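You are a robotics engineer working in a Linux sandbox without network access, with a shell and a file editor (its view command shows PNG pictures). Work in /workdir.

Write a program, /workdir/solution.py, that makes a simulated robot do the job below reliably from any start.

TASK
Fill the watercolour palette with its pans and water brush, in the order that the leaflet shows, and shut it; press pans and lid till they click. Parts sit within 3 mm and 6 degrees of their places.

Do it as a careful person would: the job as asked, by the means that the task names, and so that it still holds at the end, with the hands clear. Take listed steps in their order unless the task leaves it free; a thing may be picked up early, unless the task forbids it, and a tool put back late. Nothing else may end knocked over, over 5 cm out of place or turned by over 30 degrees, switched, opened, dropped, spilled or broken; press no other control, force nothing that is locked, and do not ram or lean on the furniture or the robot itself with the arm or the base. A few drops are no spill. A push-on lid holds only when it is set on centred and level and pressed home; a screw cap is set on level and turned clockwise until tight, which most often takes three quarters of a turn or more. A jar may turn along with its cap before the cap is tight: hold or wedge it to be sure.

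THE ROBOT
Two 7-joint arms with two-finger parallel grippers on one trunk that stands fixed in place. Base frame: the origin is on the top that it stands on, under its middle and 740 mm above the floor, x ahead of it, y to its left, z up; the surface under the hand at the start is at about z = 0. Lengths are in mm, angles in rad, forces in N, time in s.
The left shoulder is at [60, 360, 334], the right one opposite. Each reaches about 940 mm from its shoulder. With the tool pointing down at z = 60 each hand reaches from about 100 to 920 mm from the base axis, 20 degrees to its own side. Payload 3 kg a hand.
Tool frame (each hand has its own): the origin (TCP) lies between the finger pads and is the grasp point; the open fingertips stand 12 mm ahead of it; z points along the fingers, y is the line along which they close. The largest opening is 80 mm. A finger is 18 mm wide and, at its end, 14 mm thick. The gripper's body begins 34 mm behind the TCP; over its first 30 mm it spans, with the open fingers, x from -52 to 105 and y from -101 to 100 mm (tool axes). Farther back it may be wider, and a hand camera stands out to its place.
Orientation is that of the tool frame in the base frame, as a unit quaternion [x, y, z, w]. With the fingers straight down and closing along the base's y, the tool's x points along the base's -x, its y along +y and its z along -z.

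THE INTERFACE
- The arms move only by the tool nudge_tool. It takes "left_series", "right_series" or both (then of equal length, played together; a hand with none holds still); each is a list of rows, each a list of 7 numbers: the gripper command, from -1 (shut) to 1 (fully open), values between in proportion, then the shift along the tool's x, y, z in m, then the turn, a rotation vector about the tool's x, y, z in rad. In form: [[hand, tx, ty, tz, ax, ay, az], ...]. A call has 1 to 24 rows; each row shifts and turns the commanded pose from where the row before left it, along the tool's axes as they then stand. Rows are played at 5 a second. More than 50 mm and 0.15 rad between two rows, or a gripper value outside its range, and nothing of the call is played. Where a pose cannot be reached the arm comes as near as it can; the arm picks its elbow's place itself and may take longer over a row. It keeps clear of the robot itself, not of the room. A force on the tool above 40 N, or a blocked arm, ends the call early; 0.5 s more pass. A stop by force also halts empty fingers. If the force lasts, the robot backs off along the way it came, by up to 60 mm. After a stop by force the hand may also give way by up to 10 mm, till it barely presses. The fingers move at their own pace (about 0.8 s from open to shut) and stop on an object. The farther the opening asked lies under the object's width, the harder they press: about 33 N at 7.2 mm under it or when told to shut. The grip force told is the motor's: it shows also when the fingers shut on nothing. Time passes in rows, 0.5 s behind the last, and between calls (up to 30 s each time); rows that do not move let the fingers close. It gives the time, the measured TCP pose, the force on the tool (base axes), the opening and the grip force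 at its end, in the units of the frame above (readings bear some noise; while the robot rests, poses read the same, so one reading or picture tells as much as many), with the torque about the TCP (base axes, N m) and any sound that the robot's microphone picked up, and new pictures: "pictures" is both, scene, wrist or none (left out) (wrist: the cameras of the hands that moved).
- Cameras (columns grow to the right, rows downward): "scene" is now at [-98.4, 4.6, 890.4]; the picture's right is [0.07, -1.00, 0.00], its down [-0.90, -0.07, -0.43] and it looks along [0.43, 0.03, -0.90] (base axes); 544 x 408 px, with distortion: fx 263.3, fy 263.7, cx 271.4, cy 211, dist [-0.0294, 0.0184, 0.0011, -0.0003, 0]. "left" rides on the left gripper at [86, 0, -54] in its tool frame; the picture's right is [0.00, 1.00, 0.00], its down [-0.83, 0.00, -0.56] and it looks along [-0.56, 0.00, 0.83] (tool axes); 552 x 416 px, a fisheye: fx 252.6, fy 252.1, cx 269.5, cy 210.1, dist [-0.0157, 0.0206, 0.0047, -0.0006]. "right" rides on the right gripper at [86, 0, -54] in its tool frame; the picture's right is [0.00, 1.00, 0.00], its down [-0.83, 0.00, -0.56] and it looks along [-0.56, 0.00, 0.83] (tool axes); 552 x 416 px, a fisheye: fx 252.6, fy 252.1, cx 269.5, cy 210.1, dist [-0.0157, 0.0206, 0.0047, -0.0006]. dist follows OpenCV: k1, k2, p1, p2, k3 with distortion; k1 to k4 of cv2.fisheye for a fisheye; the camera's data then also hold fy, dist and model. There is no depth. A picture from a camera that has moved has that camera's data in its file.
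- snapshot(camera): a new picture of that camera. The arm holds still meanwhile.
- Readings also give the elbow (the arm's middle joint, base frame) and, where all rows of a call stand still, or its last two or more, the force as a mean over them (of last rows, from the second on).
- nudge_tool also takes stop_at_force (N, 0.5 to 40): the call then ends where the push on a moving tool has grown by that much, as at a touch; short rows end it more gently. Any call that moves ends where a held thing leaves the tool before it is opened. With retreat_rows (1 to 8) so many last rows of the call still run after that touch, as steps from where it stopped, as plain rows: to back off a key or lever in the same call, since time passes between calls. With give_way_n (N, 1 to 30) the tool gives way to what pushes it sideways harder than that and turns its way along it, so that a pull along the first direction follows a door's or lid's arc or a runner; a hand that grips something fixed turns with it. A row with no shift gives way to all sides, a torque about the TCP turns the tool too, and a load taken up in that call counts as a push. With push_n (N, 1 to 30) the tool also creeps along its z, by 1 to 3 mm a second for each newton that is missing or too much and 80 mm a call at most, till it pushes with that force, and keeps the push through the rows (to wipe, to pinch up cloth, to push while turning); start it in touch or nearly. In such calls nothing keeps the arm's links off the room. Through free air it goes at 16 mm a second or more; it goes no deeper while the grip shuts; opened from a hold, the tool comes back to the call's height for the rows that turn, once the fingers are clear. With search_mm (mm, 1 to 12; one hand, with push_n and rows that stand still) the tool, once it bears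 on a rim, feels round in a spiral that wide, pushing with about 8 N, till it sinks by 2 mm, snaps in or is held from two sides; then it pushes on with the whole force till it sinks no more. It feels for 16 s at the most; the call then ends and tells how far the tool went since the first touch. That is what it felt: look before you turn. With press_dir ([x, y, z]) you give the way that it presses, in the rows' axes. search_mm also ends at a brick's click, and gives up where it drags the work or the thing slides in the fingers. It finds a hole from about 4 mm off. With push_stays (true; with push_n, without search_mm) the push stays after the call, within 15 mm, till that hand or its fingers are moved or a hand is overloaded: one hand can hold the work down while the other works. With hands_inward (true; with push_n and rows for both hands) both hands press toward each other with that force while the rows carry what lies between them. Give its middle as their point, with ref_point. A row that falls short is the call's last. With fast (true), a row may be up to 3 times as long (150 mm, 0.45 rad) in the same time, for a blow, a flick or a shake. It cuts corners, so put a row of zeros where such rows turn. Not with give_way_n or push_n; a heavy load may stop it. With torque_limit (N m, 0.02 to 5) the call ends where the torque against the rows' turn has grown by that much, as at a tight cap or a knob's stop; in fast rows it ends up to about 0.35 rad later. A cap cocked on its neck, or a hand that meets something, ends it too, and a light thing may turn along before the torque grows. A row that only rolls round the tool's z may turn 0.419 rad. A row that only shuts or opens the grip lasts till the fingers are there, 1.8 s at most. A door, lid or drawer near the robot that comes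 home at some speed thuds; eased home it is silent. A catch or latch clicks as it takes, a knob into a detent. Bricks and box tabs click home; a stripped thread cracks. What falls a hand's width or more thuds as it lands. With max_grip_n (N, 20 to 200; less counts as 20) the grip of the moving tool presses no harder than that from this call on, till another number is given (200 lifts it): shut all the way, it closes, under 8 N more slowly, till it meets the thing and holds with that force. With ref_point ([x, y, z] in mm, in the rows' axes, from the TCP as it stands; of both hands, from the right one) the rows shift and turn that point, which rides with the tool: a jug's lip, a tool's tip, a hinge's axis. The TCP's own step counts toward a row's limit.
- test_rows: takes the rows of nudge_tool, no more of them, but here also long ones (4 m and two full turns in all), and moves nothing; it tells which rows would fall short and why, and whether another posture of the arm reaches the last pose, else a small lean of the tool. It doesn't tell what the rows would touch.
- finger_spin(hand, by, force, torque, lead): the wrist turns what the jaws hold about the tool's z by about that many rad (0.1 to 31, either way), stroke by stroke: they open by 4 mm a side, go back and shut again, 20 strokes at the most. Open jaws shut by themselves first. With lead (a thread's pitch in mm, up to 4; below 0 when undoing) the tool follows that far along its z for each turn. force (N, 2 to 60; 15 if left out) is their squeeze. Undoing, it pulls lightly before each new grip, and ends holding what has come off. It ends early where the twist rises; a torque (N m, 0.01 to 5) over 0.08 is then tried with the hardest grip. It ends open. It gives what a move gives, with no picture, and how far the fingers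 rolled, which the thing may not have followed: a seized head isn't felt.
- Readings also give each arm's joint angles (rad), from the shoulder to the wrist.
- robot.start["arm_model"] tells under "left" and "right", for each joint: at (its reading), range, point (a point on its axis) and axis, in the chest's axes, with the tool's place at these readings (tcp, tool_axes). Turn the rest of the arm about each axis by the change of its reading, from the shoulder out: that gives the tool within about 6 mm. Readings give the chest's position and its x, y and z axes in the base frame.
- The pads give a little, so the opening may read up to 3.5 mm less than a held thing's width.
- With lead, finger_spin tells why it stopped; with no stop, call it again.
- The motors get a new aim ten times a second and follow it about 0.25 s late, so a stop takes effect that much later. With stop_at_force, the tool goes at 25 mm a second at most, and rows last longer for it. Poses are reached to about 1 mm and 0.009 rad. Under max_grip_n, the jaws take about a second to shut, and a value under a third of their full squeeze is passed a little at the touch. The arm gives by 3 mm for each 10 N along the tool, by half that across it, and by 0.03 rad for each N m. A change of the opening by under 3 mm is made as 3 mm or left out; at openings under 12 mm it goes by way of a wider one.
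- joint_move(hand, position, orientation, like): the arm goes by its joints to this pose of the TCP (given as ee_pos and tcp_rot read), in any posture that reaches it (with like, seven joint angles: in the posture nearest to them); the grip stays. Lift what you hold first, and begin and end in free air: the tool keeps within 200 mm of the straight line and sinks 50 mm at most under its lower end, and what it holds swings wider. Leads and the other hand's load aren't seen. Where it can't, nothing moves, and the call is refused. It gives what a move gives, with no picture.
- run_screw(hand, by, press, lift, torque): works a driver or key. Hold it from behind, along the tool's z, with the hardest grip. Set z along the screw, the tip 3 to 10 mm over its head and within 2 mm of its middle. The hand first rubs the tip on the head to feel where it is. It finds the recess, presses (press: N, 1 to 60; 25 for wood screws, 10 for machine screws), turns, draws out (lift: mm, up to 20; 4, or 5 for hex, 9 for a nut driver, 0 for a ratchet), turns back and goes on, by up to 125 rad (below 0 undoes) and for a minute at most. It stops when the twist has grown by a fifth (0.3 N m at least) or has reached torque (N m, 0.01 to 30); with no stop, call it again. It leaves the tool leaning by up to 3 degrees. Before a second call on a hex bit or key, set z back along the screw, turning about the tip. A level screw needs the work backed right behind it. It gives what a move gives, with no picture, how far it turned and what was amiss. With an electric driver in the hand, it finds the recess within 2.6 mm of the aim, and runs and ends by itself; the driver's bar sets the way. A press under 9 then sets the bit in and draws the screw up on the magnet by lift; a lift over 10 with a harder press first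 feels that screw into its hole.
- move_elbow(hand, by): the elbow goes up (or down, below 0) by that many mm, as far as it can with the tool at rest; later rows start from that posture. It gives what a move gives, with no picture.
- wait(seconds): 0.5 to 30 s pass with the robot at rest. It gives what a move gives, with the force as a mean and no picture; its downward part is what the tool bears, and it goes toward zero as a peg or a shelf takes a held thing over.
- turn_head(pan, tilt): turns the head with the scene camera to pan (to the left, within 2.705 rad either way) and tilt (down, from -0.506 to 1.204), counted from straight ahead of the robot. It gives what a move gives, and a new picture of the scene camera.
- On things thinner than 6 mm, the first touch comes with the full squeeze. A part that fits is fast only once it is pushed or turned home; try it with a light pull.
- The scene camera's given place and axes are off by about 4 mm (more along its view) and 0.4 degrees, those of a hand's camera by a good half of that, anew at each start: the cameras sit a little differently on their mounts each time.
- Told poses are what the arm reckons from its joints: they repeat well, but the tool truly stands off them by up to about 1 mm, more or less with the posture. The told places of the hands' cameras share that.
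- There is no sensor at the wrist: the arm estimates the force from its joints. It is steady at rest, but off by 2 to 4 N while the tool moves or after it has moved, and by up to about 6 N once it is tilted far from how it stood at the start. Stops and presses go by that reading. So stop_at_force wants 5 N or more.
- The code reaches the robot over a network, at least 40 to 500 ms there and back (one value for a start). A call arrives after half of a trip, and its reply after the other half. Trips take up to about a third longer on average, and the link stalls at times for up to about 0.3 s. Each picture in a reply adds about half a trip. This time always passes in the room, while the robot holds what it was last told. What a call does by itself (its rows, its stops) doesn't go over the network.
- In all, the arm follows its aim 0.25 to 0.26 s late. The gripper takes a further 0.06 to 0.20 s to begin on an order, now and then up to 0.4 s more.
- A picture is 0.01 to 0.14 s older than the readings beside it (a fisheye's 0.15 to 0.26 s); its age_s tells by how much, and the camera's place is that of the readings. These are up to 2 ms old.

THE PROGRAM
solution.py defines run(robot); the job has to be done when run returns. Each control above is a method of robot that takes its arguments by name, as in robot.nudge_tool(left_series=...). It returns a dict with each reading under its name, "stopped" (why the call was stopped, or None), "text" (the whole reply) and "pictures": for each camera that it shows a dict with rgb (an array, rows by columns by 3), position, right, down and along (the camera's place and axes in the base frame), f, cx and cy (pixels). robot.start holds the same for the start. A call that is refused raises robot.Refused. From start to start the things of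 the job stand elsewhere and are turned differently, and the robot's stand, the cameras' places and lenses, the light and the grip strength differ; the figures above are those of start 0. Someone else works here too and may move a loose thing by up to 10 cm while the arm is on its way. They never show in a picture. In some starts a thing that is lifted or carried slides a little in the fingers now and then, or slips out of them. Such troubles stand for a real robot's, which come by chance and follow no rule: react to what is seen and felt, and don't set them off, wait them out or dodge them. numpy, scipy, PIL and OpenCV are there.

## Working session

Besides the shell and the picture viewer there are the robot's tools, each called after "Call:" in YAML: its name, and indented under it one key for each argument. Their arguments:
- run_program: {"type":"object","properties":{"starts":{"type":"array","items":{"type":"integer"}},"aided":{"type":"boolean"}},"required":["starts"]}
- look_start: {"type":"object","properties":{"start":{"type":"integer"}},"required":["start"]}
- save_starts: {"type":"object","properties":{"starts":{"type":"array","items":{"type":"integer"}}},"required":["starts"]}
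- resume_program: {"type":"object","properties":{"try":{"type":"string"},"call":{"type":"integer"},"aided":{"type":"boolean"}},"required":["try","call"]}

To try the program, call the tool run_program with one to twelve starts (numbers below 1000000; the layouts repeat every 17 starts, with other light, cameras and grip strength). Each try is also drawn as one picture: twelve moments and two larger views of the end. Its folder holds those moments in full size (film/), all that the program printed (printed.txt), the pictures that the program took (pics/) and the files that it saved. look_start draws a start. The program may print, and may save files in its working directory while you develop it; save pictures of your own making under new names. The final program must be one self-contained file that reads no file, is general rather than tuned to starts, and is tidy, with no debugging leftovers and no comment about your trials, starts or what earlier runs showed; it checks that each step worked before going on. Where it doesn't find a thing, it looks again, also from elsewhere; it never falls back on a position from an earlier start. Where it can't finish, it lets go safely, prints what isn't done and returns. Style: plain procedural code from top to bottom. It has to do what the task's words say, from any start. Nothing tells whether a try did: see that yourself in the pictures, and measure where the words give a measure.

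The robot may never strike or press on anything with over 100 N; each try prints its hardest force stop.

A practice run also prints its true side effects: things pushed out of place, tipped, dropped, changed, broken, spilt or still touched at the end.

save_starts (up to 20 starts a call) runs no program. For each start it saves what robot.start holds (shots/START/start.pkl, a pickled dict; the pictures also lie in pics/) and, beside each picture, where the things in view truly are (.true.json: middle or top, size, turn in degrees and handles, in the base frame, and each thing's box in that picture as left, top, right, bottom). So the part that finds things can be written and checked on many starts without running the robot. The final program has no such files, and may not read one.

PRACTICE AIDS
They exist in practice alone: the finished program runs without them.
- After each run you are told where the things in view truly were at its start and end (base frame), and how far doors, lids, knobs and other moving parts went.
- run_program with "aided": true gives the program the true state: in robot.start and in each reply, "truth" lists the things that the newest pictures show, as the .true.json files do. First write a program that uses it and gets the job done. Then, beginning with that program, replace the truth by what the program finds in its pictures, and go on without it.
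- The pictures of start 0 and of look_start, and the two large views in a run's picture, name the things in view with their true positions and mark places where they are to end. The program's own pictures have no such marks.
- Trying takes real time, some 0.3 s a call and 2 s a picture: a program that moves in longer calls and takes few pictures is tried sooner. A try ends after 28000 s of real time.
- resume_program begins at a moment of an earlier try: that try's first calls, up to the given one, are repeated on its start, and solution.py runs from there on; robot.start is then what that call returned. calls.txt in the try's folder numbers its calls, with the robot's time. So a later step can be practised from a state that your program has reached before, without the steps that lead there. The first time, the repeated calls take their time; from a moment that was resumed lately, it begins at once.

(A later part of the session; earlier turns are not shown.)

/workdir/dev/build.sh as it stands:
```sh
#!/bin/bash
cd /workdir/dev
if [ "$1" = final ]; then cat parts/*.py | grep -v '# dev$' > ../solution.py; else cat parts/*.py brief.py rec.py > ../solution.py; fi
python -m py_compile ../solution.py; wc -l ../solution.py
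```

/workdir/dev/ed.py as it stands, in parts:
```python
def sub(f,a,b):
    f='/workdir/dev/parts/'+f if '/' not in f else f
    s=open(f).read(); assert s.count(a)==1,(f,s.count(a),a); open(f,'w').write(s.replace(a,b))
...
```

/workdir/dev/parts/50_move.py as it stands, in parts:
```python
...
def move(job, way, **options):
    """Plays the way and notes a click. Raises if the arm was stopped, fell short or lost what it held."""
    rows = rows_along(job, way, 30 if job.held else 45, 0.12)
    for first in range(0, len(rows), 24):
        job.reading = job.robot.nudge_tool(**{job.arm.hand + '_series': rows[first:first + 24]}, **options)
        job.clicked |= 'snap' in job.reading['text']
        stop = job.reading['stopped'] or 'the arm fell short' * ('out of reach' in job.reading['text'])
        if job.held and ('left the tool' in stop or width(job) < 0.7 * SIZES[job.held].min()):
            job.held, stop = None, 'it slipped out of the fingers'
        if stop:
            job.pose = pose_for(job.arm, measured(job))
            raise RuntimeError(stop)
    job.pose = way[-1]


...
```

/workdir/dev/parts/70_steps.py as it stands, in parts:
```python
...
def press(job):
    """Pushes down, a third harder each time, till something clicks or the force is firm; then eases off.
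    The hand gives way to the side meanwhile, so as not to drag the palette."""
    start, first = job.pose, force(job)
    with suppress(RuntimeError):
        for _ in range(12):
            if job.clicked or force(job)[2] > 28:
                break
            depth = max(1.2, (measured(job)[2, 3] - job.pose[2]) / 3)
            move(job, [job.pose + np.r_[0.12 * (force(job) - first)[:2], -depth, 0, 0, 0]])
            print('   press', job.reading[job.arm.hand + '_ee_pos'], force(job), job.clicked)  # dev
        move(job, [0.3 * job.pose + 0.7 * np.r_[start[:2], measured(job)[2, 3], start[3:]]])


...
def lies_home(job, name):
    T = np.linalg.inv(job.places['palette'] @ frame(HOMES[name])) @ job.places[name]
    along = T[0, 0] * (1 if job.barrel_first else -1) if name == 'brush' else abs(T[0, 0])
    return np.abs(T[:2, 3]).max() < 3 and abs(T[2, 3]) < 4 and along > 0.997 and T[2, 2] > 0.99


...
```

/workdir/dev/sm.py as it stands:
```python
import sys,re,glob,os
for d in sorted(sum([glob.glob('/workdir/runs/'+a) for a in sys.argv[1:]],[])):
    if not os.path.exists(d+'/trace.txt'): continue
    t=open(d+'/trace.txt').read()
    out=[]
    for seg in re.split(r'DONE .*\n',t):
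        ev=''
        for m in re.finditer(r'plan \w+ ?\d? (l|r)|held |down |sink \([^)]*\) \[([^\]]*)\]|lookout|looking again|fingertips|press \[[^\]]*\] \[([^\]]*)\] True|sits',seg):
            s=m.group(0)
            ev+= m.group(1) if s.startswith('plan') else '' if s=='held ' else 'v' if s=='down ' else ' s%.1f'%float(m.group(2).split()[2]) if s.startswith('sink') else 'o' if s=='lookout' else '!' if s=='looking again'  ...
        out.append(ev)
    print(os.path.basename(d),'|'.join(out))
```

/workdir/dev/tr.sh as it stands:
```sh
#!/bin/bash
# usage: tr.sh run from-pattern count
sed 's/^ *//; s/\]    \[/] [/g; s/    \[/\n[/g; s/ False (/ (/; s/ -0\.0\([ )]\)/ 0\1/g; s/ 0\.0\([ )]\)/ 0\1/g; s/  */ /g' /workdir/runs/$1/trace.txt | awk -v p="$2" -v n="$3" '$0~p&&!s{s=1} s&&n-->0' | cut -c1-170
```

View /tmp/o.png

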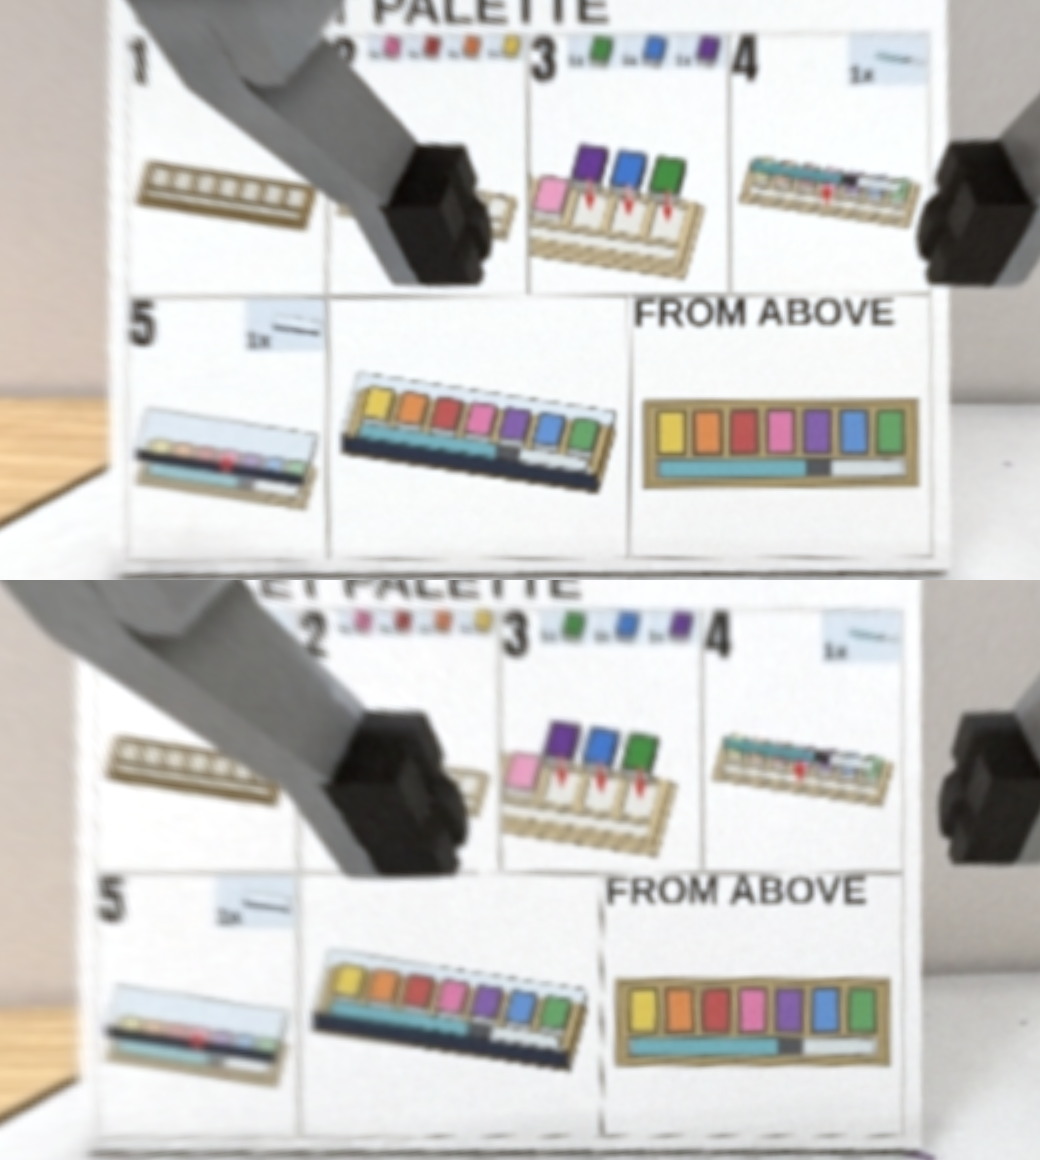

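```bash
cd /workdir/dev; cat ed.py; python - <<'E'
from ed import *
sub('parts/50_move.py',"""        job.clicked |= 'snap' in job.reading['text']
""","""        job.clicked = 'snap' in job.reading['text'] or job.clicked and 'heard: pop' not in job.reading['text']
""")
sub('parts/70_steps.py',"along > 0.997 and T[2, 2] > 0.99","along > 0.997 and T[2, 2] > 0.97")
sub('parts/70_steps.py',"        for _ in range(12):\n            if job.clicked or force","        for _ in range(16):\n            if job.clicked or force")
E
./build.sh
```

```text
def sub(f,a,b):
    f='/workdir/dev/parts/'+f if '/' not in f else f
    s=open(f).read(); assert s.count(a)==1,(f,s.count(a),a); open(f,'w').write(s.replace(a,b))
def redef(f,name,new):
    import re
    f='/workdir/dev/parts/'+f; s=open(f).read()
    m=re.search(r'^def %s\(.*?(?=^\n\n\S|\Z)'%name,s,re.S|re.M); assert m,name
    open(f,'w').write(s[:m.start()]+new.lstrip('\n')+s[m.end():])
1481 ../solution.py
```

Call:
run_program:
  starts: [1,2,3,4,6,7,10,11,14,17]
  aided: true

```text
start 1: the program ran to its end; ended at 585 s after 478 calls; force stops 0; side effects: none; picture: runs/021_start1/film.png
truly, at the start (base frame, mm): water brush middle [436.0, 240.0, 24.0], turned -180.0 degrees; watercolour pan middle [343.0, 71.0, 12.0], turned -151.0 degrees; watercolour pan middle [402.0, 483.0, 9.0], turned -64.0 degrees; watercolour pan middle [267.0, -1.0, 9.0], turned 176.0 degrees; watercolour pan middle [375.0, 426.0, 12.0], turned -139.0 degrees; watercolour pan middle [464.0, 386.0, 12.0], turned 164.0 degrees; watercolour pan middle [281.0, 434.0, 12.0], turned 51.0 degrees; watercolour pan middle [281.0, 371.0, 12.0], turned 175.0 degrees; palette lid middle [360.0, 240.0, 16.0], turned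 -90.0 degrees; pocket palette leaflet middle [613.0, 212.0, 133.0], turned -91.0 degrees; watercolour palette middle [260.0, 240.0, 11.0], turned -90.0 degrees; small board middle [340.0, 240.0, 12.0], turned -90.0 degrees
truly, at the end (base frame, mm): water brush middle [244.0, 241.0, 18.0], turned 0.0 degrees; watercolour pan middle [268.0, 317.0, 18.0], turned 90.0 degrees; watercolour pan middle [268.0, 292.0, 18.0], turned -90.0 degrees; watercolour pan middle [268.0, 267.0, 18.0], turned 90.0 degrees; watercolour pan middle [268.0, 242.0, 18.0], turned 90.0 degrees; watercolour pan middle [268.0, 217.0, 18.0], turned 90.0 degrees; watercolour pan middle [268.0, 192.0, 18.0], turned -90.0 degrees; watercolour pan middle [268.0, 167.0, 18.0], turned 90.0 degrees; palette lid middle [260.0, 242.0, 19.0], turned -90.0 degrees; watercolour palette middle [260.0, 242.0, 11.0], turned -90.0 degrees; small board middle [340.0, 241.0, 12.0], turned -90.0 degrees; pocket palette leaflet middle [613.0, 212.0, 133.0], turned -91.0 degrees; yellow t-shirt middle [310.0, -198.0, 18.0], its own corners (two of the hem, then the upper outer ends) [[355.0, -134.0, 1.0], [324.0, -73.0, 2.0], [250.0, -144.0, 44.0], [391.0, -128.0, 16.0]], the middle of its top edge [319.0, -283.0, 34.0], 29% lying open
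The palette is filled and shut.

start 2: the program ran to its end; ended at 975 s after 816 calls; force stops 0; side effects: none; picture: runs/021_start2/film.png
truly, at the start (base frame, mm): water brush middle [436.0, 190.0, 24.0], turned -180.0 degrees; watercolour pan middle [363.0, -20.0, 12.0], turned -12.0 degrees; watercolour pan middle [199.0, 312.0, 10.0], turned -175.0 degrees; watercolour pan middle [374.0, 69.0, 12.0], turned 95.0 degrees; watercolour pan middle [475.0, 310.0, 10.0], turned 37.0 degrees; watercolour pan middle [206.0, -16.0, 10.0], turned 66.0 degrees; watercolour pan middle [399.0, 322.0, 12.0], turned -20.0 degrees; watercolour pan middle [244.0, 47.0, 12.0], turned -19.0 degrees; palette lid middle [360.0, 190.0, 16.0], turned -90.0 degrees; pocket palette leaflet middle [612.0, 202.0, 133.0], turned -90.0 degrees; small board middle [340.0, 190.0, 12.0], turned -90.0 degrees; watercolour palette middle [260.0, 190.0, 11.0], turned -90.0 degrees
truly, at the end (base frame, mm): water brush middle [244.0, 192.0, 18.0], turned 179.0 degrees; watercolour pan middle [269.0, 266.0, 18.0], turned -91.0 degrees; watercolour pan middle [269.0, 241.0, 18.0], turned -90.0 degrees; watercolour pan middle [269.0, 216.0, 18.0], turned 90.0 degrees; watercolour pan middle [269.0, 191.0, 18.0], turned 90.0 degrees; watercolour pan middle [269.0, 166.0, 18.0], turned 89.0 degrees; watercolour pan middle [269.0, 141.0, 18.0], turned -90.0 degrees; watercolour pan middle [269.0, 116.0, 18.0], turned -90.0 degrees; palette lid middle [261.0, 191.0, 19.0], turned -90.0 degrees; watercolour palette middle [261.0, 191.0, 11.0], turned -90.0 degrees; small board middle [340.0, 190.0, 12.0], turned -90.0 degrees; pocket palette leaflet middle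 [612.0, 202.0, 133.0], turned -90.0 degrees; yellow t-shirt middle [310.0, -248.0, 18.0], its own corners (two of the hem, then the upper outer ends) [[355.0, -184.0, 1.0], [324.0, -123.0, 2.0], [250.0, -194.0, 44.0], [391.0, -178.0, 16.0]], the middle of its top edge [319.0, -333.0, 34.0], 29% lying open
The palette is filled and shut.

start 3: the program ran to its end; ended at 492 s after 475 calls; force stops 0; side effects: none; picture: runs/021_start3/film.png
truly, at the start (base frame, mm): water brush middle [436.0, 190.0, 24.0], turned -180.0 degrees; watercolour pan middle [460.0, 25.0, 12.0], turned -108.0 degrees; watercolour pan middle [318.0, 49.0, 12.0], turned -74.0 degrees; watercolour pan middle [321.0, -52.0, 9.0], turned -6.0 degrees; watercolour pan middle [253.0, 429.0, 10.0], turned -74.0 degrees; watercolour pan middle [264.0, 0.0, 12.0], turned 58.0 degrees; watercolour pan middle [237.0, 349.0, 12.0], turned 24.0 degrees; watercolour pan middle [369.0, 379.0, 12.0], turned 41.0 degrees; palette lid middle [360.0, 190.0, 16.0], turned -90.0 degrees; pocket palette leaflet middle [619.0, 188.0, 133.0], turned -88.0 degrees; small board middle [340.0, 190.0, 12.0], turned -90.0 degrees; watercolour palette middle [260.0, 190.0, 11.0], turned -90.0 degrees; yellow t-shirt middle [310.0, -248.0, 18.0], its own corners (two of the hem, then the upper outer ends) [[355.0, -184.0, 1.0], [324.0, -124.0, 2.0], [250.0, -194.0, 44.0], [391.0, -178.0, 16.0]], the middle of its top edge [318.0, -333.0, 34.0], 29% lying open
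truly, at the end (base frame, mm): water brush middle [244.0, 192.0, 18.0], turned 180.0 degrees; watercolour pan middle [269.0, 266.0, 18.0], turned -90.0 degrees; watercolour pan middle [269.0, 241.0, 18.0], turned -90.0 degrees; watercolour pan middle [268.0, 216.0, 18.0], turned -90.0 degrees; watercolour pan middle [268.0, 191.0, 18.0], turned -90.0 degrees; watercolour pan middle [268.0, 166.0, 18.0], turned 89.0 degrees; watercolour pan middle [268.0, 141.0, 18.0], turned -90.0 degrees; watercolour pan middle [268.0, 116.0, 18.0], turned -90.0 degrees; palette lid middle [260.0, 191.0, 19.0], turned -90.0 degrees; watercolour palette middle [260.0, 191.0, 11.0], turned -90.0 degrees; small board middle [340.0, 190.0, 12.0], turned -90.0 degrees; pocket palette leaflet middle [619.0, 188.0, 133.0], turned -88.0 degrees; yellow t-shirt middle [310.0, -248.0, 18.0], its own corners (two of the hem, then the upper outer ends) [[355.0, -184.0, 1.0], [324.0, -123.0, 1.0], [250.0, -194.0, 44.0], [391.0, -178.0, 16.0]], the middle of its top edge [318.0, -333.0, 34.0], 29% lying open
pan 2: it slipped out of the fingers; looking again
The palette is filled and shut.

start 4: the program ran to its end; ended at 446 s after 446 calls; force stops 0; side effects: none; picture: runs/021_start4/film.png
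truly, at the start (base frame, mm): water brush middle [436.0, 190.0, 24.0], turned -180.0 degrees; watercolour pan middle [412.0, -50.0, 10.0], turned 28.0 degrees; watercolour pan middle [261.0, 56.0, 12.0], turned 62.0 degrees; watercolour pan middle [420.0, 32.0, 12.0], turned 114.0 degrees; watercolour pan middle [398.0, 360.0, 12.0], turned 168.0 degrees; watercolour pan middle [226.0, -1.0, 12.0], turned -1.0 degrees; watercolour pan middle [404.0, 419.0, 12.0], turned 57.0 degrees; watercolour pan middle [476.0, 98.0, 10.0], turned 125.0 degrees; palette lid middle [360.0, 190.0, 16.0], turned -90.0 degrees; pocket palette leaflet middle [612.0, 109.0, 133.0], turned -92.0 degrees; small board middle [340.0, 190.0, 12.0], turned -90.0 degrees
truly, at the end (base frame, mm): water brush middle [245.0, 194.0, 18.0], turned -180.0 degrees; watercolour pan middle [269.0, 268.0, 18.0], turned 90.0 degrees; watercolour pan middle [269.0, 243.0, 18.0], turned 90.0 degrees; watercolour pan middle [269.0, 218.0, 18.0], turned 90.0 degrees; watercolour pan middle [269.0, 193.0, 18.0], turned 90.0 degrees; watercolour pan middle [269.0, 168.0, 18.0], turned -90.0 degrees; watercolour pan middle [269.0, 143.0, 18.0], turned -90.0 degrees; watercolour pan middle [269.0, 118.0, 18.0], turned 90.0 degrees; palette lid middle [261.0, 193.0, 19.0], turned -90.0 degrees; watercolour palette middle [261.0, 193.0, 11.0], turned -90.0 degrees; small board middle [340.0, 191.0, 12.0], turned -90.0 degrees; pocket palette leaflet middle [612.0, 109.0, 133.0], turned -92.0 degrees; yellow t-shirt middle [310.0, -248.0, 18.0], its own corners (two of the hem, then the upper outer ends) [[355.0, -184.0, 1.0], [324.0, -123.0, 2.0], [250.0, -194.0, 44.0], [391.0, -178.0, 16.0]], the middle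 of its top edge [319.0, -333.0, 34.0], 29% lying open
The palette is filled and shut.

start 6: the program ran to its end; ended at 944 s after 750 calls; force stops 0; side effects: none; picture: runs/021_start6/film.png
truly, at the start (base frame, mm): water brush middle [436.0, 190.0, 24.0], turned -180.0 degrees; watercolour pan middle [223.0, 53.0, 12.0], turned -100.0 degrees; watercolour pan middle [457.0, 374.0, 12.0], turned -65.0 degrees; watercolour pan middle [298.0, -49.0, 9.0], turned -102.0 degrees; watercolour pan middle [294.0, 404.0, 12.0], turned 100.0 degrees; watercolour pan middle [389.0, 339.0, 12.0], turned 156.0 degrees; watercolour pan middle [454.0, 316.0, 12.0], turned -127.0 degrees; watercolour pan middle [199.0, 376.0, 10.0], turned 174.0 degrees; palette lid middle [360.0, 190.0, 16.0], turned -90.0 degrees; pocket palette leaflet middle [610.0, 152.0, 133.0], turned -86.0 degrees; small board middle [340.0, 190.0, 12.0], turned -90.0 degrees; watercolour palette middle [260.0, 190.0, 11.0], turned -90.0 degrees
truly, at the end (base frame, mm): water brush middle [244.0, 193.0, 18.0], turned -180.0 degrees; watercolour pan middle [269.0, 267.0, 18.0], turned -90.0 degrees; watercolour pan middle [269.0, 242.0, 18.0], turned -90.0 degrees; watercolour pan middle [269.0, 217.0, 18.0], turned -90.0 degrees; watercolour pan middle [269.0, 192.0, 18.0], turned 89.0 degrees; watercolour pan middle [269.0, 167.0, 18.0], turned 90.0 degrees; watercolour pan middle [269.0, 142.0, 18.0], turned 90.0 degrees; watercolour pan middle [269.0, 117.0, 18.0], turned -90.0 degrees; palette lid middle [261.0, 192.0, 19.0], turned -90.0 degrees; watercolour palette middle [261.0, 192.0, 11.0], turned -90.0 degrees; small board middle [340.0, 191.0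, 12.0], turned -90.0 degrees; pocket palette leaflet middle [610.0, 152.0, 133.0], turned -86.0 degrees; yellow t-shirt middle [310.0, -248.0, 18.0], its own corners (two of the hem, then the upper outer ends) [[355.0, -184.0, 1.0], [324.0, -124.0, 2.0], [250.0, -194.0, 44.0], [391.0, -178.0, 16.0]], the middle of its top edge [318.0, -333.0, 34.0], 29% lying open
brush: brush does not show where it was gripped; looking again
The palette is filled and shut.

start 7: the program ran to its end; ended at 914 s after 793 calls; force stops 0; side effects: none; picture: runs/021_start7/film.png
truly, at the start (base frame, mm): water brush middle [436.0, 290.0, 24.0], turned -180.0 degrees; watercolour pan middle [420.0, 135.0, 12.0], turned 166.0 degrees; watercolour pan middle [326.0, 479.0, 12.0], turned -156.0 degrees; watercolour pan middle [454.0, 53.0, 10.0], turned -24.0 degrees; watercolour pan middle [208.0, 433.0, 10.0], turned -176.0 degrees; watercolour pan middle [224.0, 113.0, 12.0], turned -61.0 degrees; watercolour pan middle [358.0, 531.0, 10.0], turned 170.0 degrees; watercolour pan middle [347.0, 116.0, 12.0], turned -38.0 degrees; palette lid middle [360.0, 290.0, 16.0], turned -90.0 degrees; pocket palette leaflet middle [612.0, 232.0, 133.0], turned -87.0 degrees; yellow t-shirt middle [310.0, -148.0, 18.0], its own corners (two of the hem, then the upper outer ends) [[355.0, -84.0, 1.0], [324.0, -23.0, 2.0], [250.0, -94.0, 44.0], [391.0, -78.0, 16.0]], the middle of its top edge [319.0, -233.0, 34.0], 29% lying open; small board middle [340.0, 290.0, 12.0], turned -90.0 degrees; watercolour palette middle [260.0, 290.0, 11.0], turned -90.0 degrees
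truly, at the end (base frame, mm): water brush middle [244.0, 295.0, 18.0], turned -180.0 degrees; watercolour pan middle [269.0, 369.0, 18.0], turned 90.0 degrees; watercolour pan middle [269.0, 344.0, 18.0], turned 90.0 degrees; watercolour pan middle [269.0, 319.0, 18.0], turned 90.0 degrees; watercolour pan middle [269.0, 294.0, 18.0], turned 90.0 degrees; watercolour pan middle [269.0, 269.0, 18.0], turned -90.0 degrees; watercolour pan middle [269.0, 244.0, 18.0], turned 90.0 degrees; watercolour pan middle [269.0, 219.0, 18.0], turned -90.0 degrees; palette lid middle [261.0, 294.0, 19.0], turned 90.0 degrees; watercolour palette middle [261.0, 294.0, 11.0], turned -90.0 degrees; small board middle [340.0, 291.0, 12.0], turned -90.0 degrees; pocket palette leaflet middle [612.0, 232.0, 133.0], turned -87.0 degrees; yellow t-shirt middle [310.0, -148.0, 18.0], its own corners (two of the hem, then the upper outer ends) [[355.0, -84.0, 1.0], [324.0, -23.0, 2.0], [250.0, -94.0, 44.0], [391.0, -78.0, 16.0]], the middle of its top edge [319.0, -233.0, 34.0], 29% lying open
lid: it slipped out of the fingers; looking again
lid: the palette has been moved; looking again
lid: the palette has been moved; looking again
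lid: the palette has been moved; looking again
The palette is filled and shut.

start 10: the program ran to its end; ended at 918 s after 690 calls; force stops 0; side effects: none; picture: runs/021_start10/film.png
truly, at the start (base frame, mm): water brush middle [436.0, 390.0, 24.0], turned -180.0 degrees; watercolour pan middle [439.0, 190.0, 12.0], turned 55.0 degrees; watercolour pan middle [472.0, 400.0, 10.0], turned 4.0 degrees; watercolour pan middle [455.0, 275.0, 12.0], turned -80.0 degrees; watercolour pan middle [476.0, 513.0, 9.0], turned 101.0 degrees; watercolour pan middle [203.0, 523.0, 9.0], turned -162.0 degrees; watercolour pan middle [223.0, 576.0, 12.0], turned -29.0 degrees; watercolour pan middle [442.0, 589.0, 12.0], turned 29.0 degrees; palette lid middle [360.0, 390.0, 16.0], turned -90.0 degrees; small board middle [340.0, 390.0, 12.0], turned -90.0 degrees; watercolour palette middle [260.0, 390.0, 11.0], turned -90.0 degrees; pocket palette leaflet middle [614.0, 348.0, 133.0], turned -88.0 degrees; yellow t-shirt middle [310.0, -48.0, 18.0], its own corners (two of the hem, then the upper outer ends) [[355.0, 16.0, 1.0], [324.0, 77.0, 2.0], [250.0, 6.0, 44.0], [391.0, 22.0, 16.0]], the middle of its top edge [319.0, -133.0, 34.0], 29% lying open
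truly, at the end (base frame, mm): water brush middle [244.0, 390.0, 18.0], turned -180.0 degrees; watercolour pan middle [268.0, 468.0, 18.0], turned -90.0 degrees; watercolour pan middle [268.0, 443.0, 18.0], turned -90.0 degrees; watercolour pan middle [268.0, 418.0, 18.0], turned -90.0 degrees; watercolour pan middle [269.0, 393.0, 18.0], turned 90.0 degrees; watercolour pan middle [269.0, 368.0, 18.0], turned 90.0 degrees; watercolour pan middle [269.0, 343.0, 18.0], turned -90.0 degrees; watercolour pan middle [269.0, 318.0, 18.0], turned 90.0 degrees; palette lid middle [261.0, 393.0, 19.0], turned -90.0 degrees; watercolour palette middle [261.0, 393.0, 11.0], turned -90.0 degrees; small board middle [340.0, 391.0, 12.0], turned -90.0 degrees; pocket palette leaflet middle [614.0, 348.0, 133.0], turned -88.0 degrees; yellow t-shirt middle [310.0, -48.0, 18.0], its own corners (two of the hem, then the upper outer ends) [[355.0, 16.0, 1.0], [324.0, 77.0, 2.0], [250.0, 6.0, 44.0], [391.0, 22.0, 16.0]], the middle of its top edge [319.0, -133.0, 34.0], 29% lying open
lid: the palette has been moved; looking again
lid: the palette has been moved; looking again
The palette is filled and shut.

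start 11: the program ran to its end; ended at 1774 s after 1240 calls; force stops 0; side effects: none; picture: runs/021_start11/film.png
truly, at the start (base frame, mm): water brush middle [436.0, 390.0, 24.0], turned -180.0 degrees; watercolour pan middle [219.0, 176.0, 12.0], turned -105.0 degrees; watercolour pan middle [475.0, 415.0, 10.0], turned -161.0 degrees; watercolour pan middle [441.0, 198.0, 12.0], turned -82.0 degrees; watercolour pan middle [363.0, 578.0, 12.0], turned 36.0 degrees; watercolour pan middle [390.0, 268.0, 12.0], turned -101.0 degrees; watercolour pan middle [220.0, 597.0, 12.0], turned 52.0 degrees; watercolour pan middle [307.0, 590.0, 12.0], turned -46.0 degrees; palette lid middle [360.0, 390.0, 16.0], turned -90.0 degrees; pocket palette leaflet middle [619.0, 364.0, 133.0], turned -92.0 degrees; small board middle [340.0, 390.0, 12.0], turned -90.0 degrees; watercolour palette middle [260.0, 390.0, 11.0], turned -90.0 degrees; yellow t-shirt middle [310.0, -48.0, 18.0], its own corners (two of the hem, then the upper outer ends) [[355.0, 16.0, 1.0], [324.0, 76.0, 2.0], [250.0, 6.0, 44.0], [391.0, 22.0, 16.0]], the middle of its top edge [318.0, -133.0, 34.0], 29% lying open
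truly, at the end (base frame, mm): water brush middle [244.0, 394.0, 18.0], turned 180.0 degrees; watercolour pan middle [270.0, 469.0, 18.0], turned 90.0 degrees; watercolour pan middle [269.0, 443.0, 18.0], turned 90.0 degrees; watercolour pan middle [269.0, 418.0, 18.0], turned 90.0 degrees; watercolour pan middle [269.0, 393.0, 18.0], turned -91.0 degrees; watercolour pan middle [269.0, 368.0, 18.0], turned -90.0 degrees; watercolour pan middle [269.0, 343.0, 18.0], turned -91.0 degrees; watercolour pan middle [269.0, 318.0, 18.0], turned -90.0 degrees; palette lid middle [288.0, 387.0, 25.0], turned 77.0 degrees; watercolour palette middle [261.0, 393.0, 11.0], turned -90.0 degrees; small board middle [340.0, 391.0, 12.0], turned -90.0 degrees; pocket palette leaflet middle [619.0, 364.0, 133.0], turned -92.0 degrees; yellow t-shirt middle [310.0, -48.0, 18.0], its own corners (two of the hem, then the upper outer ends) [[355.0, 16.0, 1.0], [324.0, 76.0, 2.0], [250.0, 6.0, 44.0], [391.0, 22.0, 16.0]], the middle of its top edge [318.0, -133.0, 34.0], 29% lying open
lid: there is no way to take lid; looking again
lid: there is no way to take lid; looking again
lid: it slipped out of the fingers; looking again
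Stopped: lid could not be brought home
Not done: lid

start 14: the program ran to its end; ended at 527 s after 482 calls; force stops 0; side effects: none; picture: runs/021_start14/film.png
truly, at the start (base frame, mm): water brush middle [436.0, 390.0, 24.0], turned -180.0 degrees; watercolour pan middle [400.0, 219.0, 12.0], turned 107.0 degrees; watercolour pan middle [325.0, 528.0, 12.0], turned -175.0 degrees; watercolour pan middle [397.0, 553.0, 12.0], turned -61.0 degrees; watercolour pan middle [227.0, 592.0, 12.0], turned 21.0 degrees; watercolour pan middle [310.0, 172.0, 12.0], turned 25.0 degrees; watercolour pan middle [253.0, 257.0, 12.0], turned -42.0 degrees; watercolour pan middle [477.0, 376.0, 9.0], turned -61.0 degrees; palette lid middle [360.0, 390.0, 16.0], turned -90.0 degrees; small board middle [340.0, 390.0, 12.0], turned -90.0 degrees; watercolour palette middle [260.0, 390.0, 11.0], turned -90.0 degrees; pocket palette leaflet middle [621.0, 417.0, 133.0], turned -88.0 degrees; yellow t-shirt middle [310.0, -48.0, 18.0], its own corners (two of the hem, then the upper outer ends) [[355.0, 16.0, 1.0], [324.0, 77.0, 2.0], [250.0, 6.0, 44.0], [391.0, 22.0, 16.0]], the middle of its top edge [319.0, -133.0, 34.0], 29% lying open
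truly, at the end (base frame, mm): water brush middle [243.0, 393.0, 18.0], turned 180.0 degrees; watercolour pan middle [268.0, 467.0, 18.0], turned -90.0 degrees; watercolour pan middle [268.0, 442.0, 18.0], turned -90.0 degrees; watercolour pan middle [268.0, 417.0, 18.0], turned 89.0 degrees; watercolour pan middle [268.0, 392.0, 18.0], turned -90.0 degrees; watercolour pan middle [268.0, 367.0, 18.0], turned -90.0 degrees; watercolour pan middle [268.0, 342.0, 18.0], turned -90.0 degrees; watercolour pan middle [269.0, 317.0, 18.0], turned 90.0 degrees; palette lid middle [260.0, 392.0, 19.0], turned -90.0 degrees; watercolour palette middle [260.0, 392.0, 11.0], turned -90.0 degrees; small board middle [340.0, 391.0, 12.0], turned -90.0 degrees; pocket palette leaflet middle [621.0, 417.0, 133.0], turned -88.0 degrees; yellow t-shirt middle [310.0, -48.0, 18.0], its own corners (two of the hem, then the upper outer ends) [[355.0, 16.0, 1.0], [324.0, 77.0, 2.0], [250.0, 6.0, 44.0], [391.0, 22.0, 16.0]], the middle of its top edge [319.0, -133.0, 34.0], 29% lying open
brush: there is no way to take brush; looking again
The palette is filled and shut.

start 17: the program ran to its end; ended at 521 s after 416 calls; force stops 0; side effects: none; picture: runs/021_start17/film.png
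truly, at the start (base frame, mm): water brush middle [436.0, 140.0, 24.0], turned -180.0 degrees; watercolour pan middle [235.0, -87.0, 12.0], turned 156.0 degrees; watercolour pan middle [228.0, 308.0, 12.0], turned 96.0 degrees; watercolour pan middle [244.0, -33.0, 12.0], turned -159.0 degrees; watercolour pan middle [396.0, 329.0, 12.0], turned -135.0 degrees; watercolour pan middle [355.0, -3.0, 12.0], turned -105.0 degrees; watercolour pan middle [446.0, 296.0, 12.0], turned 103.0 degrees; watercolour pan middle [436.0, 247.0, 12.0], turned -98.0 degrees; palette lid middle [360.0, 140.0, 16.0], turned -90.0 degrees; pocket palette leaflet middle [613.0, 56.0, 133.0], turned -91.0 degrees; small board middle [340.0, 140.0, 12.0], turned -90.0 degrees; watercolour palette middle [260.0, 140.0, 11.0], turned -90.0 degrees
truly, at the end (base frame, mm): water brush middle [244.0, 142.0, 18.0], turned -180.0 degrees; watercolour pan middle [269.0, 217.0, 18.0], turned 90.0 degrees; watercolour pan middle [269.0, 192.0, 18.0], turned 90.0 degrees; watercolour pan middle [269.0, 167.0, 18.0], turned -90.0 degrees; watercolour pan middle [269.0, 142.0, 18.0], turned 90.0 degrees; watercolour pan middle [269.0, 117.0, 18.0], turned -90.0 degrees; watercolour pan middle [269.0, 92.0, 18.0], turned 90.0 degrees; watercolour pan middle [269.0, 67.0, 18.0], turned -90.0 degrees; palette lid middle [261.0, 142.0, 19.0], turned -90.0 degrees; watercolour palette middle [261.0, 142.0, 11.0], turned -90.0 degrees; small board middle [340.0, 140.0, 12.0], turned -90.0 degrees; pocket palette leaflet middle [613.0, 56.0, 133.0], turned -91.0 degrees; yellow t-shirt middle [310.0, -298.0, 18.0], its own corners (two of the hem, then the upper outer ends) [[355.0, -234.0, 1.0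], [324.0, -174.0, 2.0], [250.0, -244.0, 44.0], [391.0, -228.0, 16.0]], the middle of its top edge [318.0, -383.0, 34.0], 29% lying open
The palette is filled and shut.
```

```bash
cd /workdir/dev; python sm.py '021*'; grep -h leaflet ../runs/021*/trace.txt | sed 's/.*leaflet/leaflet/'; ./tr.sh 021_start1 'DONE pan 7' 20
```

```text
021_start1 r s1.4 c19|lvr s2.0 c20|rvr s1.4 c18|r s0.9 c18|lvr s1.3 c17|l s0.8 c16|rvr s1.8 c19|r|r s3.4 c9|
021_start10 ol s1.0 c19|llvl s0.8 c14|lvl s0.9 c13|llvr s1.5 c19|lvr s1.1 c15|lvr s2.0 c18|llvr s0.7 c23|r|rr s5.8 s5.5 s4.8r!orrvl!r s3.8 c15|
021_start11 ol s0.7 c34|lvlvl s1.1 c17|rvl s1.4 c16|lvr s1.6 c20|r s2.0 c16|lvr s1.4 c19|lv!lvr!F c19|r|r s5.7 s4.8Fr!oooor!ooooooooorrvl!rvr!oooooooo!oo!oo!oo!ooolro!o!ooooooorooooooo!oo!o!o!ooorv!r
021_start14 l s1.0 c17|lvl s1.0 c13|l s-0.1 c13|lvr s1.6 c18|r s1.8 c19|r s1.5 c21|rllvr s1.7 c18|!r|r s3.8 c11|
021_start17 r s1.4 c16|rvr s1.9 c14|r s1.5 c13|r s1.0 c10|r s0.7 c14|rrvr s1.0 c13|r s1.4 c13|r|r s2.8 c10|
021_start2 oor s1.6 c16|rorororororrorororororrorororrvrvr s1.4 c14|r s1.5 c17|rvr s1.4 c19|rvr s1.5 c15|r s1.8 c17|r s1.7 c19|r|r s6.8 s3.6 c12|
021_start3 rvr s1.1 c17|r!r s1.5 c24|rvr s1.1 c19|rvr s1.4 c18|r s1.2 c15|rvr s0.9 c13|r s1.3 c21|r|r s2.9 c12|
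021_start4 rvr s2.1 c23|rr s1.6 c18|r s0.9 c16|r s5.9 s1.7 c19|r s5.5 s2.1 c20|r s4.0 s3.8 s3.8 s2.1 c11|rvr s1.2 c20|r|r s4.3 c16|
021_start6 oor s1.7 c16|lvr s1.3 c19|rvr s2.0 c19|rvr s1.9 c19|r s2.0 c18|r s1.5 c14|rorororororolvorvorvr s2.0 c16|r!vr|r s3.6 c10|
021_start7 r s2.1 c18|lvr s1.5 c20|rvr s1.2 c21|lvr s2.3 c15|r s1.1 c18|lvr s2.2 c21|r s0.5 c16|r|r s6.2 s5.4Fr!o!orrv!rvl!r s6.2 s4.6Fr!rvl!r s4.1 c13|
leaflet 5 (531.1 200.0 0.0 | -2.2 -75.4 yaw -1.7) [  49.   23.    1.  -27.  -93. -145.  122.] True
leaflet 5 (534.9 200.0 0.0 | 0.2 -75.5 yaw 0.1) [  49.   24.    0.  -27.  -93. -145.  120.] True
leaflet 5 (518.6 200.0 0.0 | -3.9 -65.3 yaw -3.4) [  49.   23.    0.  -26.  -93. -145.  121.] True
leaflet 4 (540.9 200.0 0.0 | 2.2 -72.6 yaw 1.7) [  50.   24.    0.  -28.  -92. -145.  120.] True
leaflet 5 (519.8 200.0 0.0 | -1.4 -62.8 yaw -1.3) [  50.   25.    1.  -27.  -91. -145.  119.] True
leaflet 5 (519.8 200.0 0.0 | 0.5 -64.4 yaw 0.5) [  50.   23.    1.  -27.  -93. -145.  121.] True
leaflet 5 (529.9 200.0 0.0 | 1.0 -67.4 yaw 0.8) [  50.   24.    1.  -28.  -92. -145.  121.] True
leaflet 5 (525.9 200.0 0.0 | -3.6 -66.1 yaw -3.1) [  50.   24.    1.  -28.  -94. -145.  121.] True
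leaflet 5 (511.0 200.0 0.0 | 3.6 -63.8 yaw 3.2) [  50.   24.   -0.  -28.  -93. -145.  120.] True
leaflet 5 (533.1 200.0 0.0 | 4.2 -74.9 yaw 3.2) [  50.   24.    1.  -26.  -92. -145.  118.] True
DONE pan 7 502.9
plan brush right -0.02 [435.2 239.03 33.26 0.01 -0. 1.58] 30 [243.52 242.33 37.52 0. 0. 1.57] [pic 61 call 408] refit brush 0.9 (435.3 240.0 24.9 | 0 0.0 yaw -0.3)
[pic 62 call 411] refit brush 0.83 (435.3 240.0 24.8 | 0.1 0 yaw -0.3)
held brush 10.5 True (-0.0 0 9.0 | 179.8 0 yaw 90.0)
[pic 63 call 416] grip brush 0.73 68 (0.2 0 -0.5 | -0.4 0 yaw -0.4)
[pic 64 call 420] grip brush 0.71 66 (0.0 0 -0.3 | -0.9 0 yaw -0.1)
refit palette 0.79 (259.2 241.6 11.2 | 0 0 yaw -0.5)
[pic 65 call 423] grip brush 0.69 69 (-0.1 0 -0.8 | -1.6 0 yaw 0.2)
refit palette 0.65 (259.5 241.3 11.8 | 0 0.3 yaw -0.4)
[pic 66 call 426] grip brush 0.77 78 (-0.1 0 0.1 | 0.1 0 yaw 0)
refit palette 0.74 (259.4 241.4 11.9 | -0.1 0.2 yaw -0.6)
[pic 67 call 434] refit palette 0.54 (260.0 241.5 10.6 | -0.1 0.2 yaw -0.5)
refit brush 0.94 (243.2 240.7 19.4 | 0.1 0 yaw -0.3)
sits brush (0.3 -1.0 1.7 | 0.2 -0.2 yaw 0.2)
DONE brush 541.5
plan lid right 0.19 [358.13 239.64 26.85 0. -0. 1.57] 80 [260.02 241.51 29.63 -0. 0. 1.56] [pic 68 call 440] refit palette 0.82 (259.7 241.8 11.2 | 0 0.2 yaw -0.4)
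[pic 69 call 444] refit lid 0.95 (359.3 240.1 15.3 | -0.1 0 yaw -0.5)
[pic 70 call 447] refit lid 0.72 (359.4 240.2 15.2 | 0 -0.1 yaw -0.5)
held lid 59.4 True (0.0 -0.2 11.4 | 179.9 0 yaw 90.0)
[pic 71 call 452] grip lid 0.56 83 (-0.0 0.2 -0.1 | -0.4 0 yaw 0)
```

View /workdir/runs/021_start1/film.png

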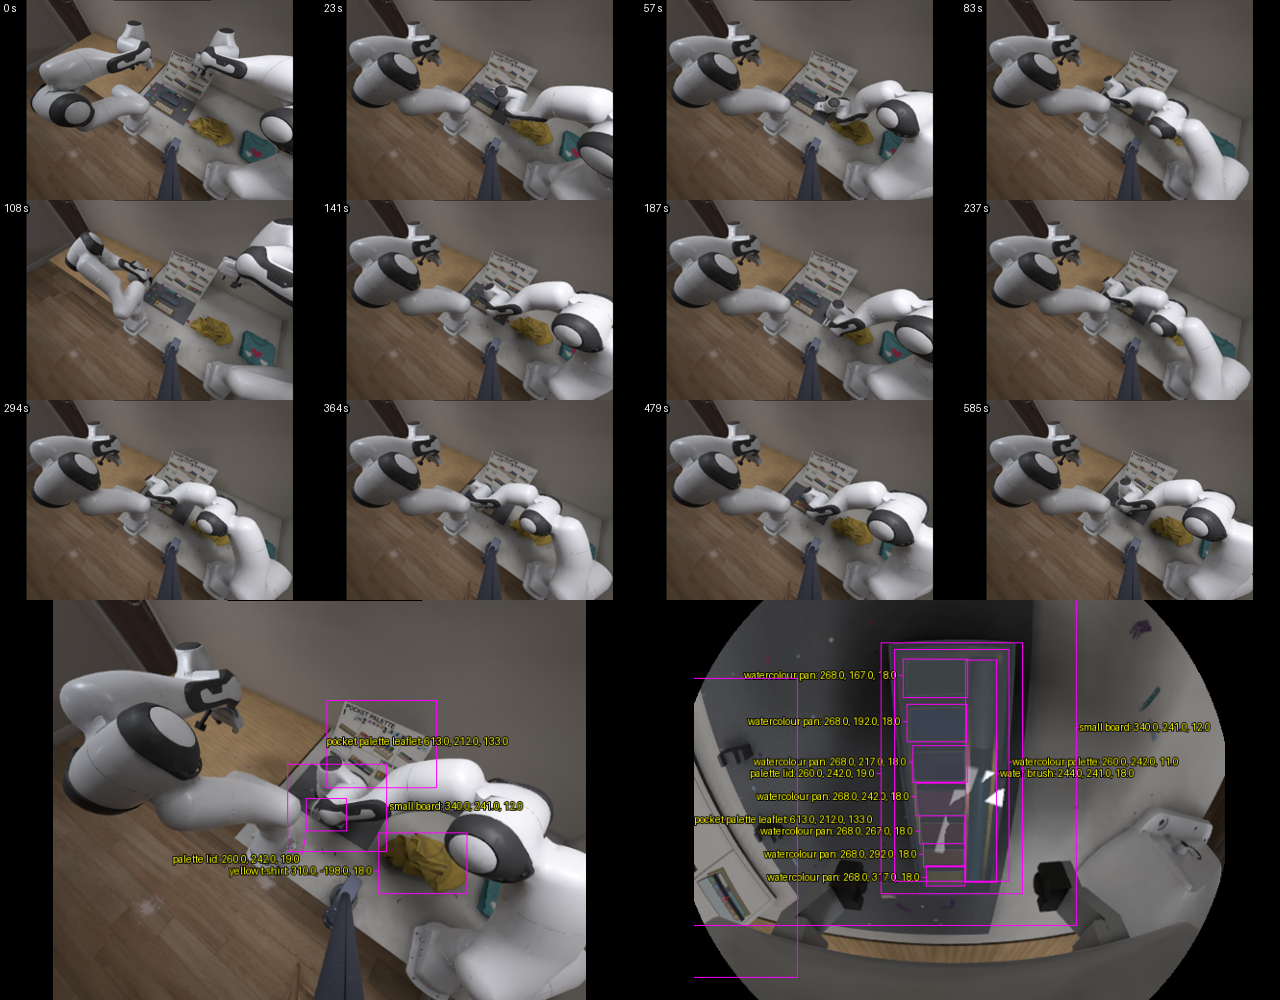

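```bash
cd /workdir/dev; ./tr.sh 021_start11 'DONE brush' 48 | cut -c1-200; echo; ./tr.sh 021_start7 'DONE brush' 30
```

```text
DONE brush 683.1
plan lid right 2.5 [359.62 417.26 28.13 0.26 -0.01 1.57] 80 [262.09 419.89 31.71 0.26 0. 1.56] [pic 79 call 529] refit palette 0.77 (261.3 393.9 9.6 | 0 0 yaw -0.5)
[pic 80 call 533] refit lid 0.94 (360.6 390.1 14.3 | 0 -0.0 yaw -0.3)
[pic 81 call 536] refit lid 0.69 (360.6 390.5 14.4 | -0.2 0 yaw -0.2)
held lid 59.5 True (-0.0 28.0 12.5 | -165.1 0 yaw 90.0)
[pic 82 call 541] grip lid 0.61 67 (-0.4 0 1.0 | 0.1 0.1 yaw -0.4)
[pic 83 call 545] grip lid 0.67 74 (0.0 0 -0.1 | 0 0 yaw 0)
[pic 84 call 548] grip lid 0.62 68 (-0.0 0 0 | 0 0.0 yaw 0)
sink (0, 0, 0) [-0.269 0.132 5.741 -0.006 -0.003 -0. ] [2.6, 1.4, 3.6] sink (0, 1, 0) [ 0.122 0.232 4.842 -0.007 0.002 -0. ] [0.8, 1.0, 0.8] press [261.8, 423.3, 33.5] [-
press [261.3, 423.5, 32.6] [0.6 1.7 4.4] False
press [261.3, 423.8, 32.6] [0.5 1.6 4.5] False
press [261.3, 423.9, 32.3] [-0.9 1.3 7.1] False
press [261.3, 424.0, 32.2] [-1. 0.9 7.5] False
press [261.6, 424.6, 32.3] [-1.8 -1.3 10.6] False
press [261.6, 424.7, 32.3] [-0.6 -0.8 11.4] False
press [261.6, 424.8, 32.2] [-1.3 -3.3 14.8] False
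press [261.6, 425.1, 32.2] [-0.2 -3.9 18.2] False
press [261.6, 425.5, 32.0] [-0.1 -3.5 23.2] False
press [261.6, 425.8, 31.8] [-0.1 -4.1 31.2] False
[pic 85 call 576] refit lid 0.72 (261.7 396.4 21.1 | -2.0 0.2 yaw -0.5)
sits lid (0.4 2.5 3.5 | -2.0 0.2 yaw 0)
fingertips 4.125760700238409
plan lid right 1.98 [261.89 409.83 32.69 0.1 0. 1.56] 80 [261.46 406.92 29.66 0.13 -0. 1.56] [pic 86 call 587] refit palette 0 True (312.1 669.4 13.9 | 0 -0.0 yaw 89.1)
lid: the palette has been moved; looking again
[pic 87 call 596] [pic 88 call 600] refit palette 0 False None
refit lid 0 False None
lookout right [379.8 313.3 127.9 0. -0. 2.4] 53.6 True
[pic 89 call 604] refit palette 0 False None
refit lid 0 True (257.9 400.2 16.5 | 0.1 0.1 yaw -0.7)
lookout left [320. 613.3 128.2 0. -0. -1.6] 38.4 True
[pic 90 call 611] refit palette 0 False None
lookout left [439.9 388.2 128. 0. -0. -3.1] 32.4 True
[pic 91 call 615] refit palette 0 False None
lookout right [139.8 163.4 127.8 0. -0. 0. ] 22.1 True
[pic 92 call 623] refit palette 0 True (258.8 390.2 12.4 | -0.1 0 yaw -0.2)
plan lid right 3.11 [258.31 428.17 28.66 0.13 -0. 1.56] 80 [258.86 418.22 32.44 0.13 -0. 1.57] [pic 93 call 629] refit palette 0 True (202.0 675.0 12.9 | 0 -0.1 yaw 89.4)
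lid: the palette has been moved; looking again
[pic 94 call 638] [pic 95 call 642] refit palette 0 False None
refit lid 0 False None
lookout right [379.8 313.3 127.9 0. -0. 2.4] 55.4 True
[pic 96 call 646] refit palette 0 False None
refit lid 0 True (257.8 400.5 16.2 | -0.1 0.1 yaw -1.0)
lookout left [320. 613.3 128.2 0. -0. -1.6] 38.8 True
[pic 97 call 653] refit palette 0 False None
lookout left [439.9 388.2 128. 0. -0. -3.1] 33.1 True
[pic 98 call 657] refit palette 0 False None
lookout left [140. 688.4 128.3 0. -0. 0. ] 22.9 True
[pic 99 call 662] refit palette 0 False None

DONE brush 507.5
plan lid right 0.2 [357.53 289.81 26.05 0.01 -0.03 1.57] 80 [260.06 292.28 30.23 0. 0. 1.58] [pic 68 call 441] refit palette 0.83 (259.8 292.2 11.3 | 0 0.1 yaw 0.1)
[pic 69 call 445] refit lid 0.98 (359.2 289.8 15.3 | 0 0 yaw -0.1)
[pic 70 call 448] refit lid 0.95 (359.1 290.0 15.4 | -0.2 0 yaw -0.1)
held lid 59.4 True (0.0 -0.2 11.3 | -180.0 -0.1 yaw 90.1)
[pic 71 call 453] grip lid 0.88 131 (0.2 0.3 0.2 | -0.1 0 yaw 0.1)
[pic 72 call 457] grip lid 0.93 140 (-0.1 0 -1.6 | 0.1 0 yaw -0.1)
[pic 73 call 460] grip lid 0.93 142 (-0.0 0 -0.2 | -0.2 0 yaw 0)
sink (0, 0, 0) [ 0.293 0.28 6.176 -0.006 -0.001 -0. ] [-1.4, -1.8, 4.9] sink (0, 1, 0) [-0.205 0.18 5.376 -0.007 -0.002 -0. ] [-2.4, -2.0, 3.2] press [260.6, 292.8, 37.3]
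press [260.6, 292.6, 36.8] [-2.6 -1.8 4.9] False
press [260.5, 292.9, 35.8] [-2.9 -2.2 5.3] False
press [260.5, 293.0, 35.3] [-3.3 -2.8 8.1] False
press [260.6, 293.3, 35.3] [-2.2 -2.4 10. ] False
press [260.6, 293.4, 35.1] [-2. -4. 12.5] False
press [260.6, 293.4, 35.1] [-3. -2.3 13.9] False
press [260.6, 293.4, 35.0] [-3.4 -4.1 16.6] False
press [260.7, 293.5, 35.0] [-4.1 -5.8 20.2] False
press [260.7, 293.7, 35.0] [-3.2 -7.3 25.4] False
press [260.7, 294.1, 34.6] [ -4.5 -10.3 33.1] False
[pic 74 call 487] refit lid 0.8 (260.3 294.3 22.3 | -2.1 0.2 yaw 0.1)
sits lid (0.5 2.1 3.0 | -2.0 0.1 yaw 0)
fingertips 2.966205378423787
plan lid right 0.71 [260.36 294.66 33.33 -0.04 0. 1.57] 80 [259.87 292.2 30.3 -0. 0. 1.57] [pic 75 call 497] refit palette 0 False None
lid: the palette has been moved; looking again
[pic 76 call 506] [pic 77 call 510] [pic 78 call 514] refit palette 0 True (318.0 595.2 7.2 | 0 0.0 yaw -90.0)
refit lid 0 False None
lookout right [137.7 139. 127.9 0. -0. 0. ] 106.4 True
[pic 79 call 518] refit lid 0 True (238.8 367.1 19.1 | -1.7 -32.0 yaw -0.7)
lid: there is no way to take lid; looking again
[pic 80 call 527] [pic 81 call 531] [pic 82 call 535] refit palette 0.08 True (316.0 594.8 7.7 | 0 0.1 yaw -89.9)
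```

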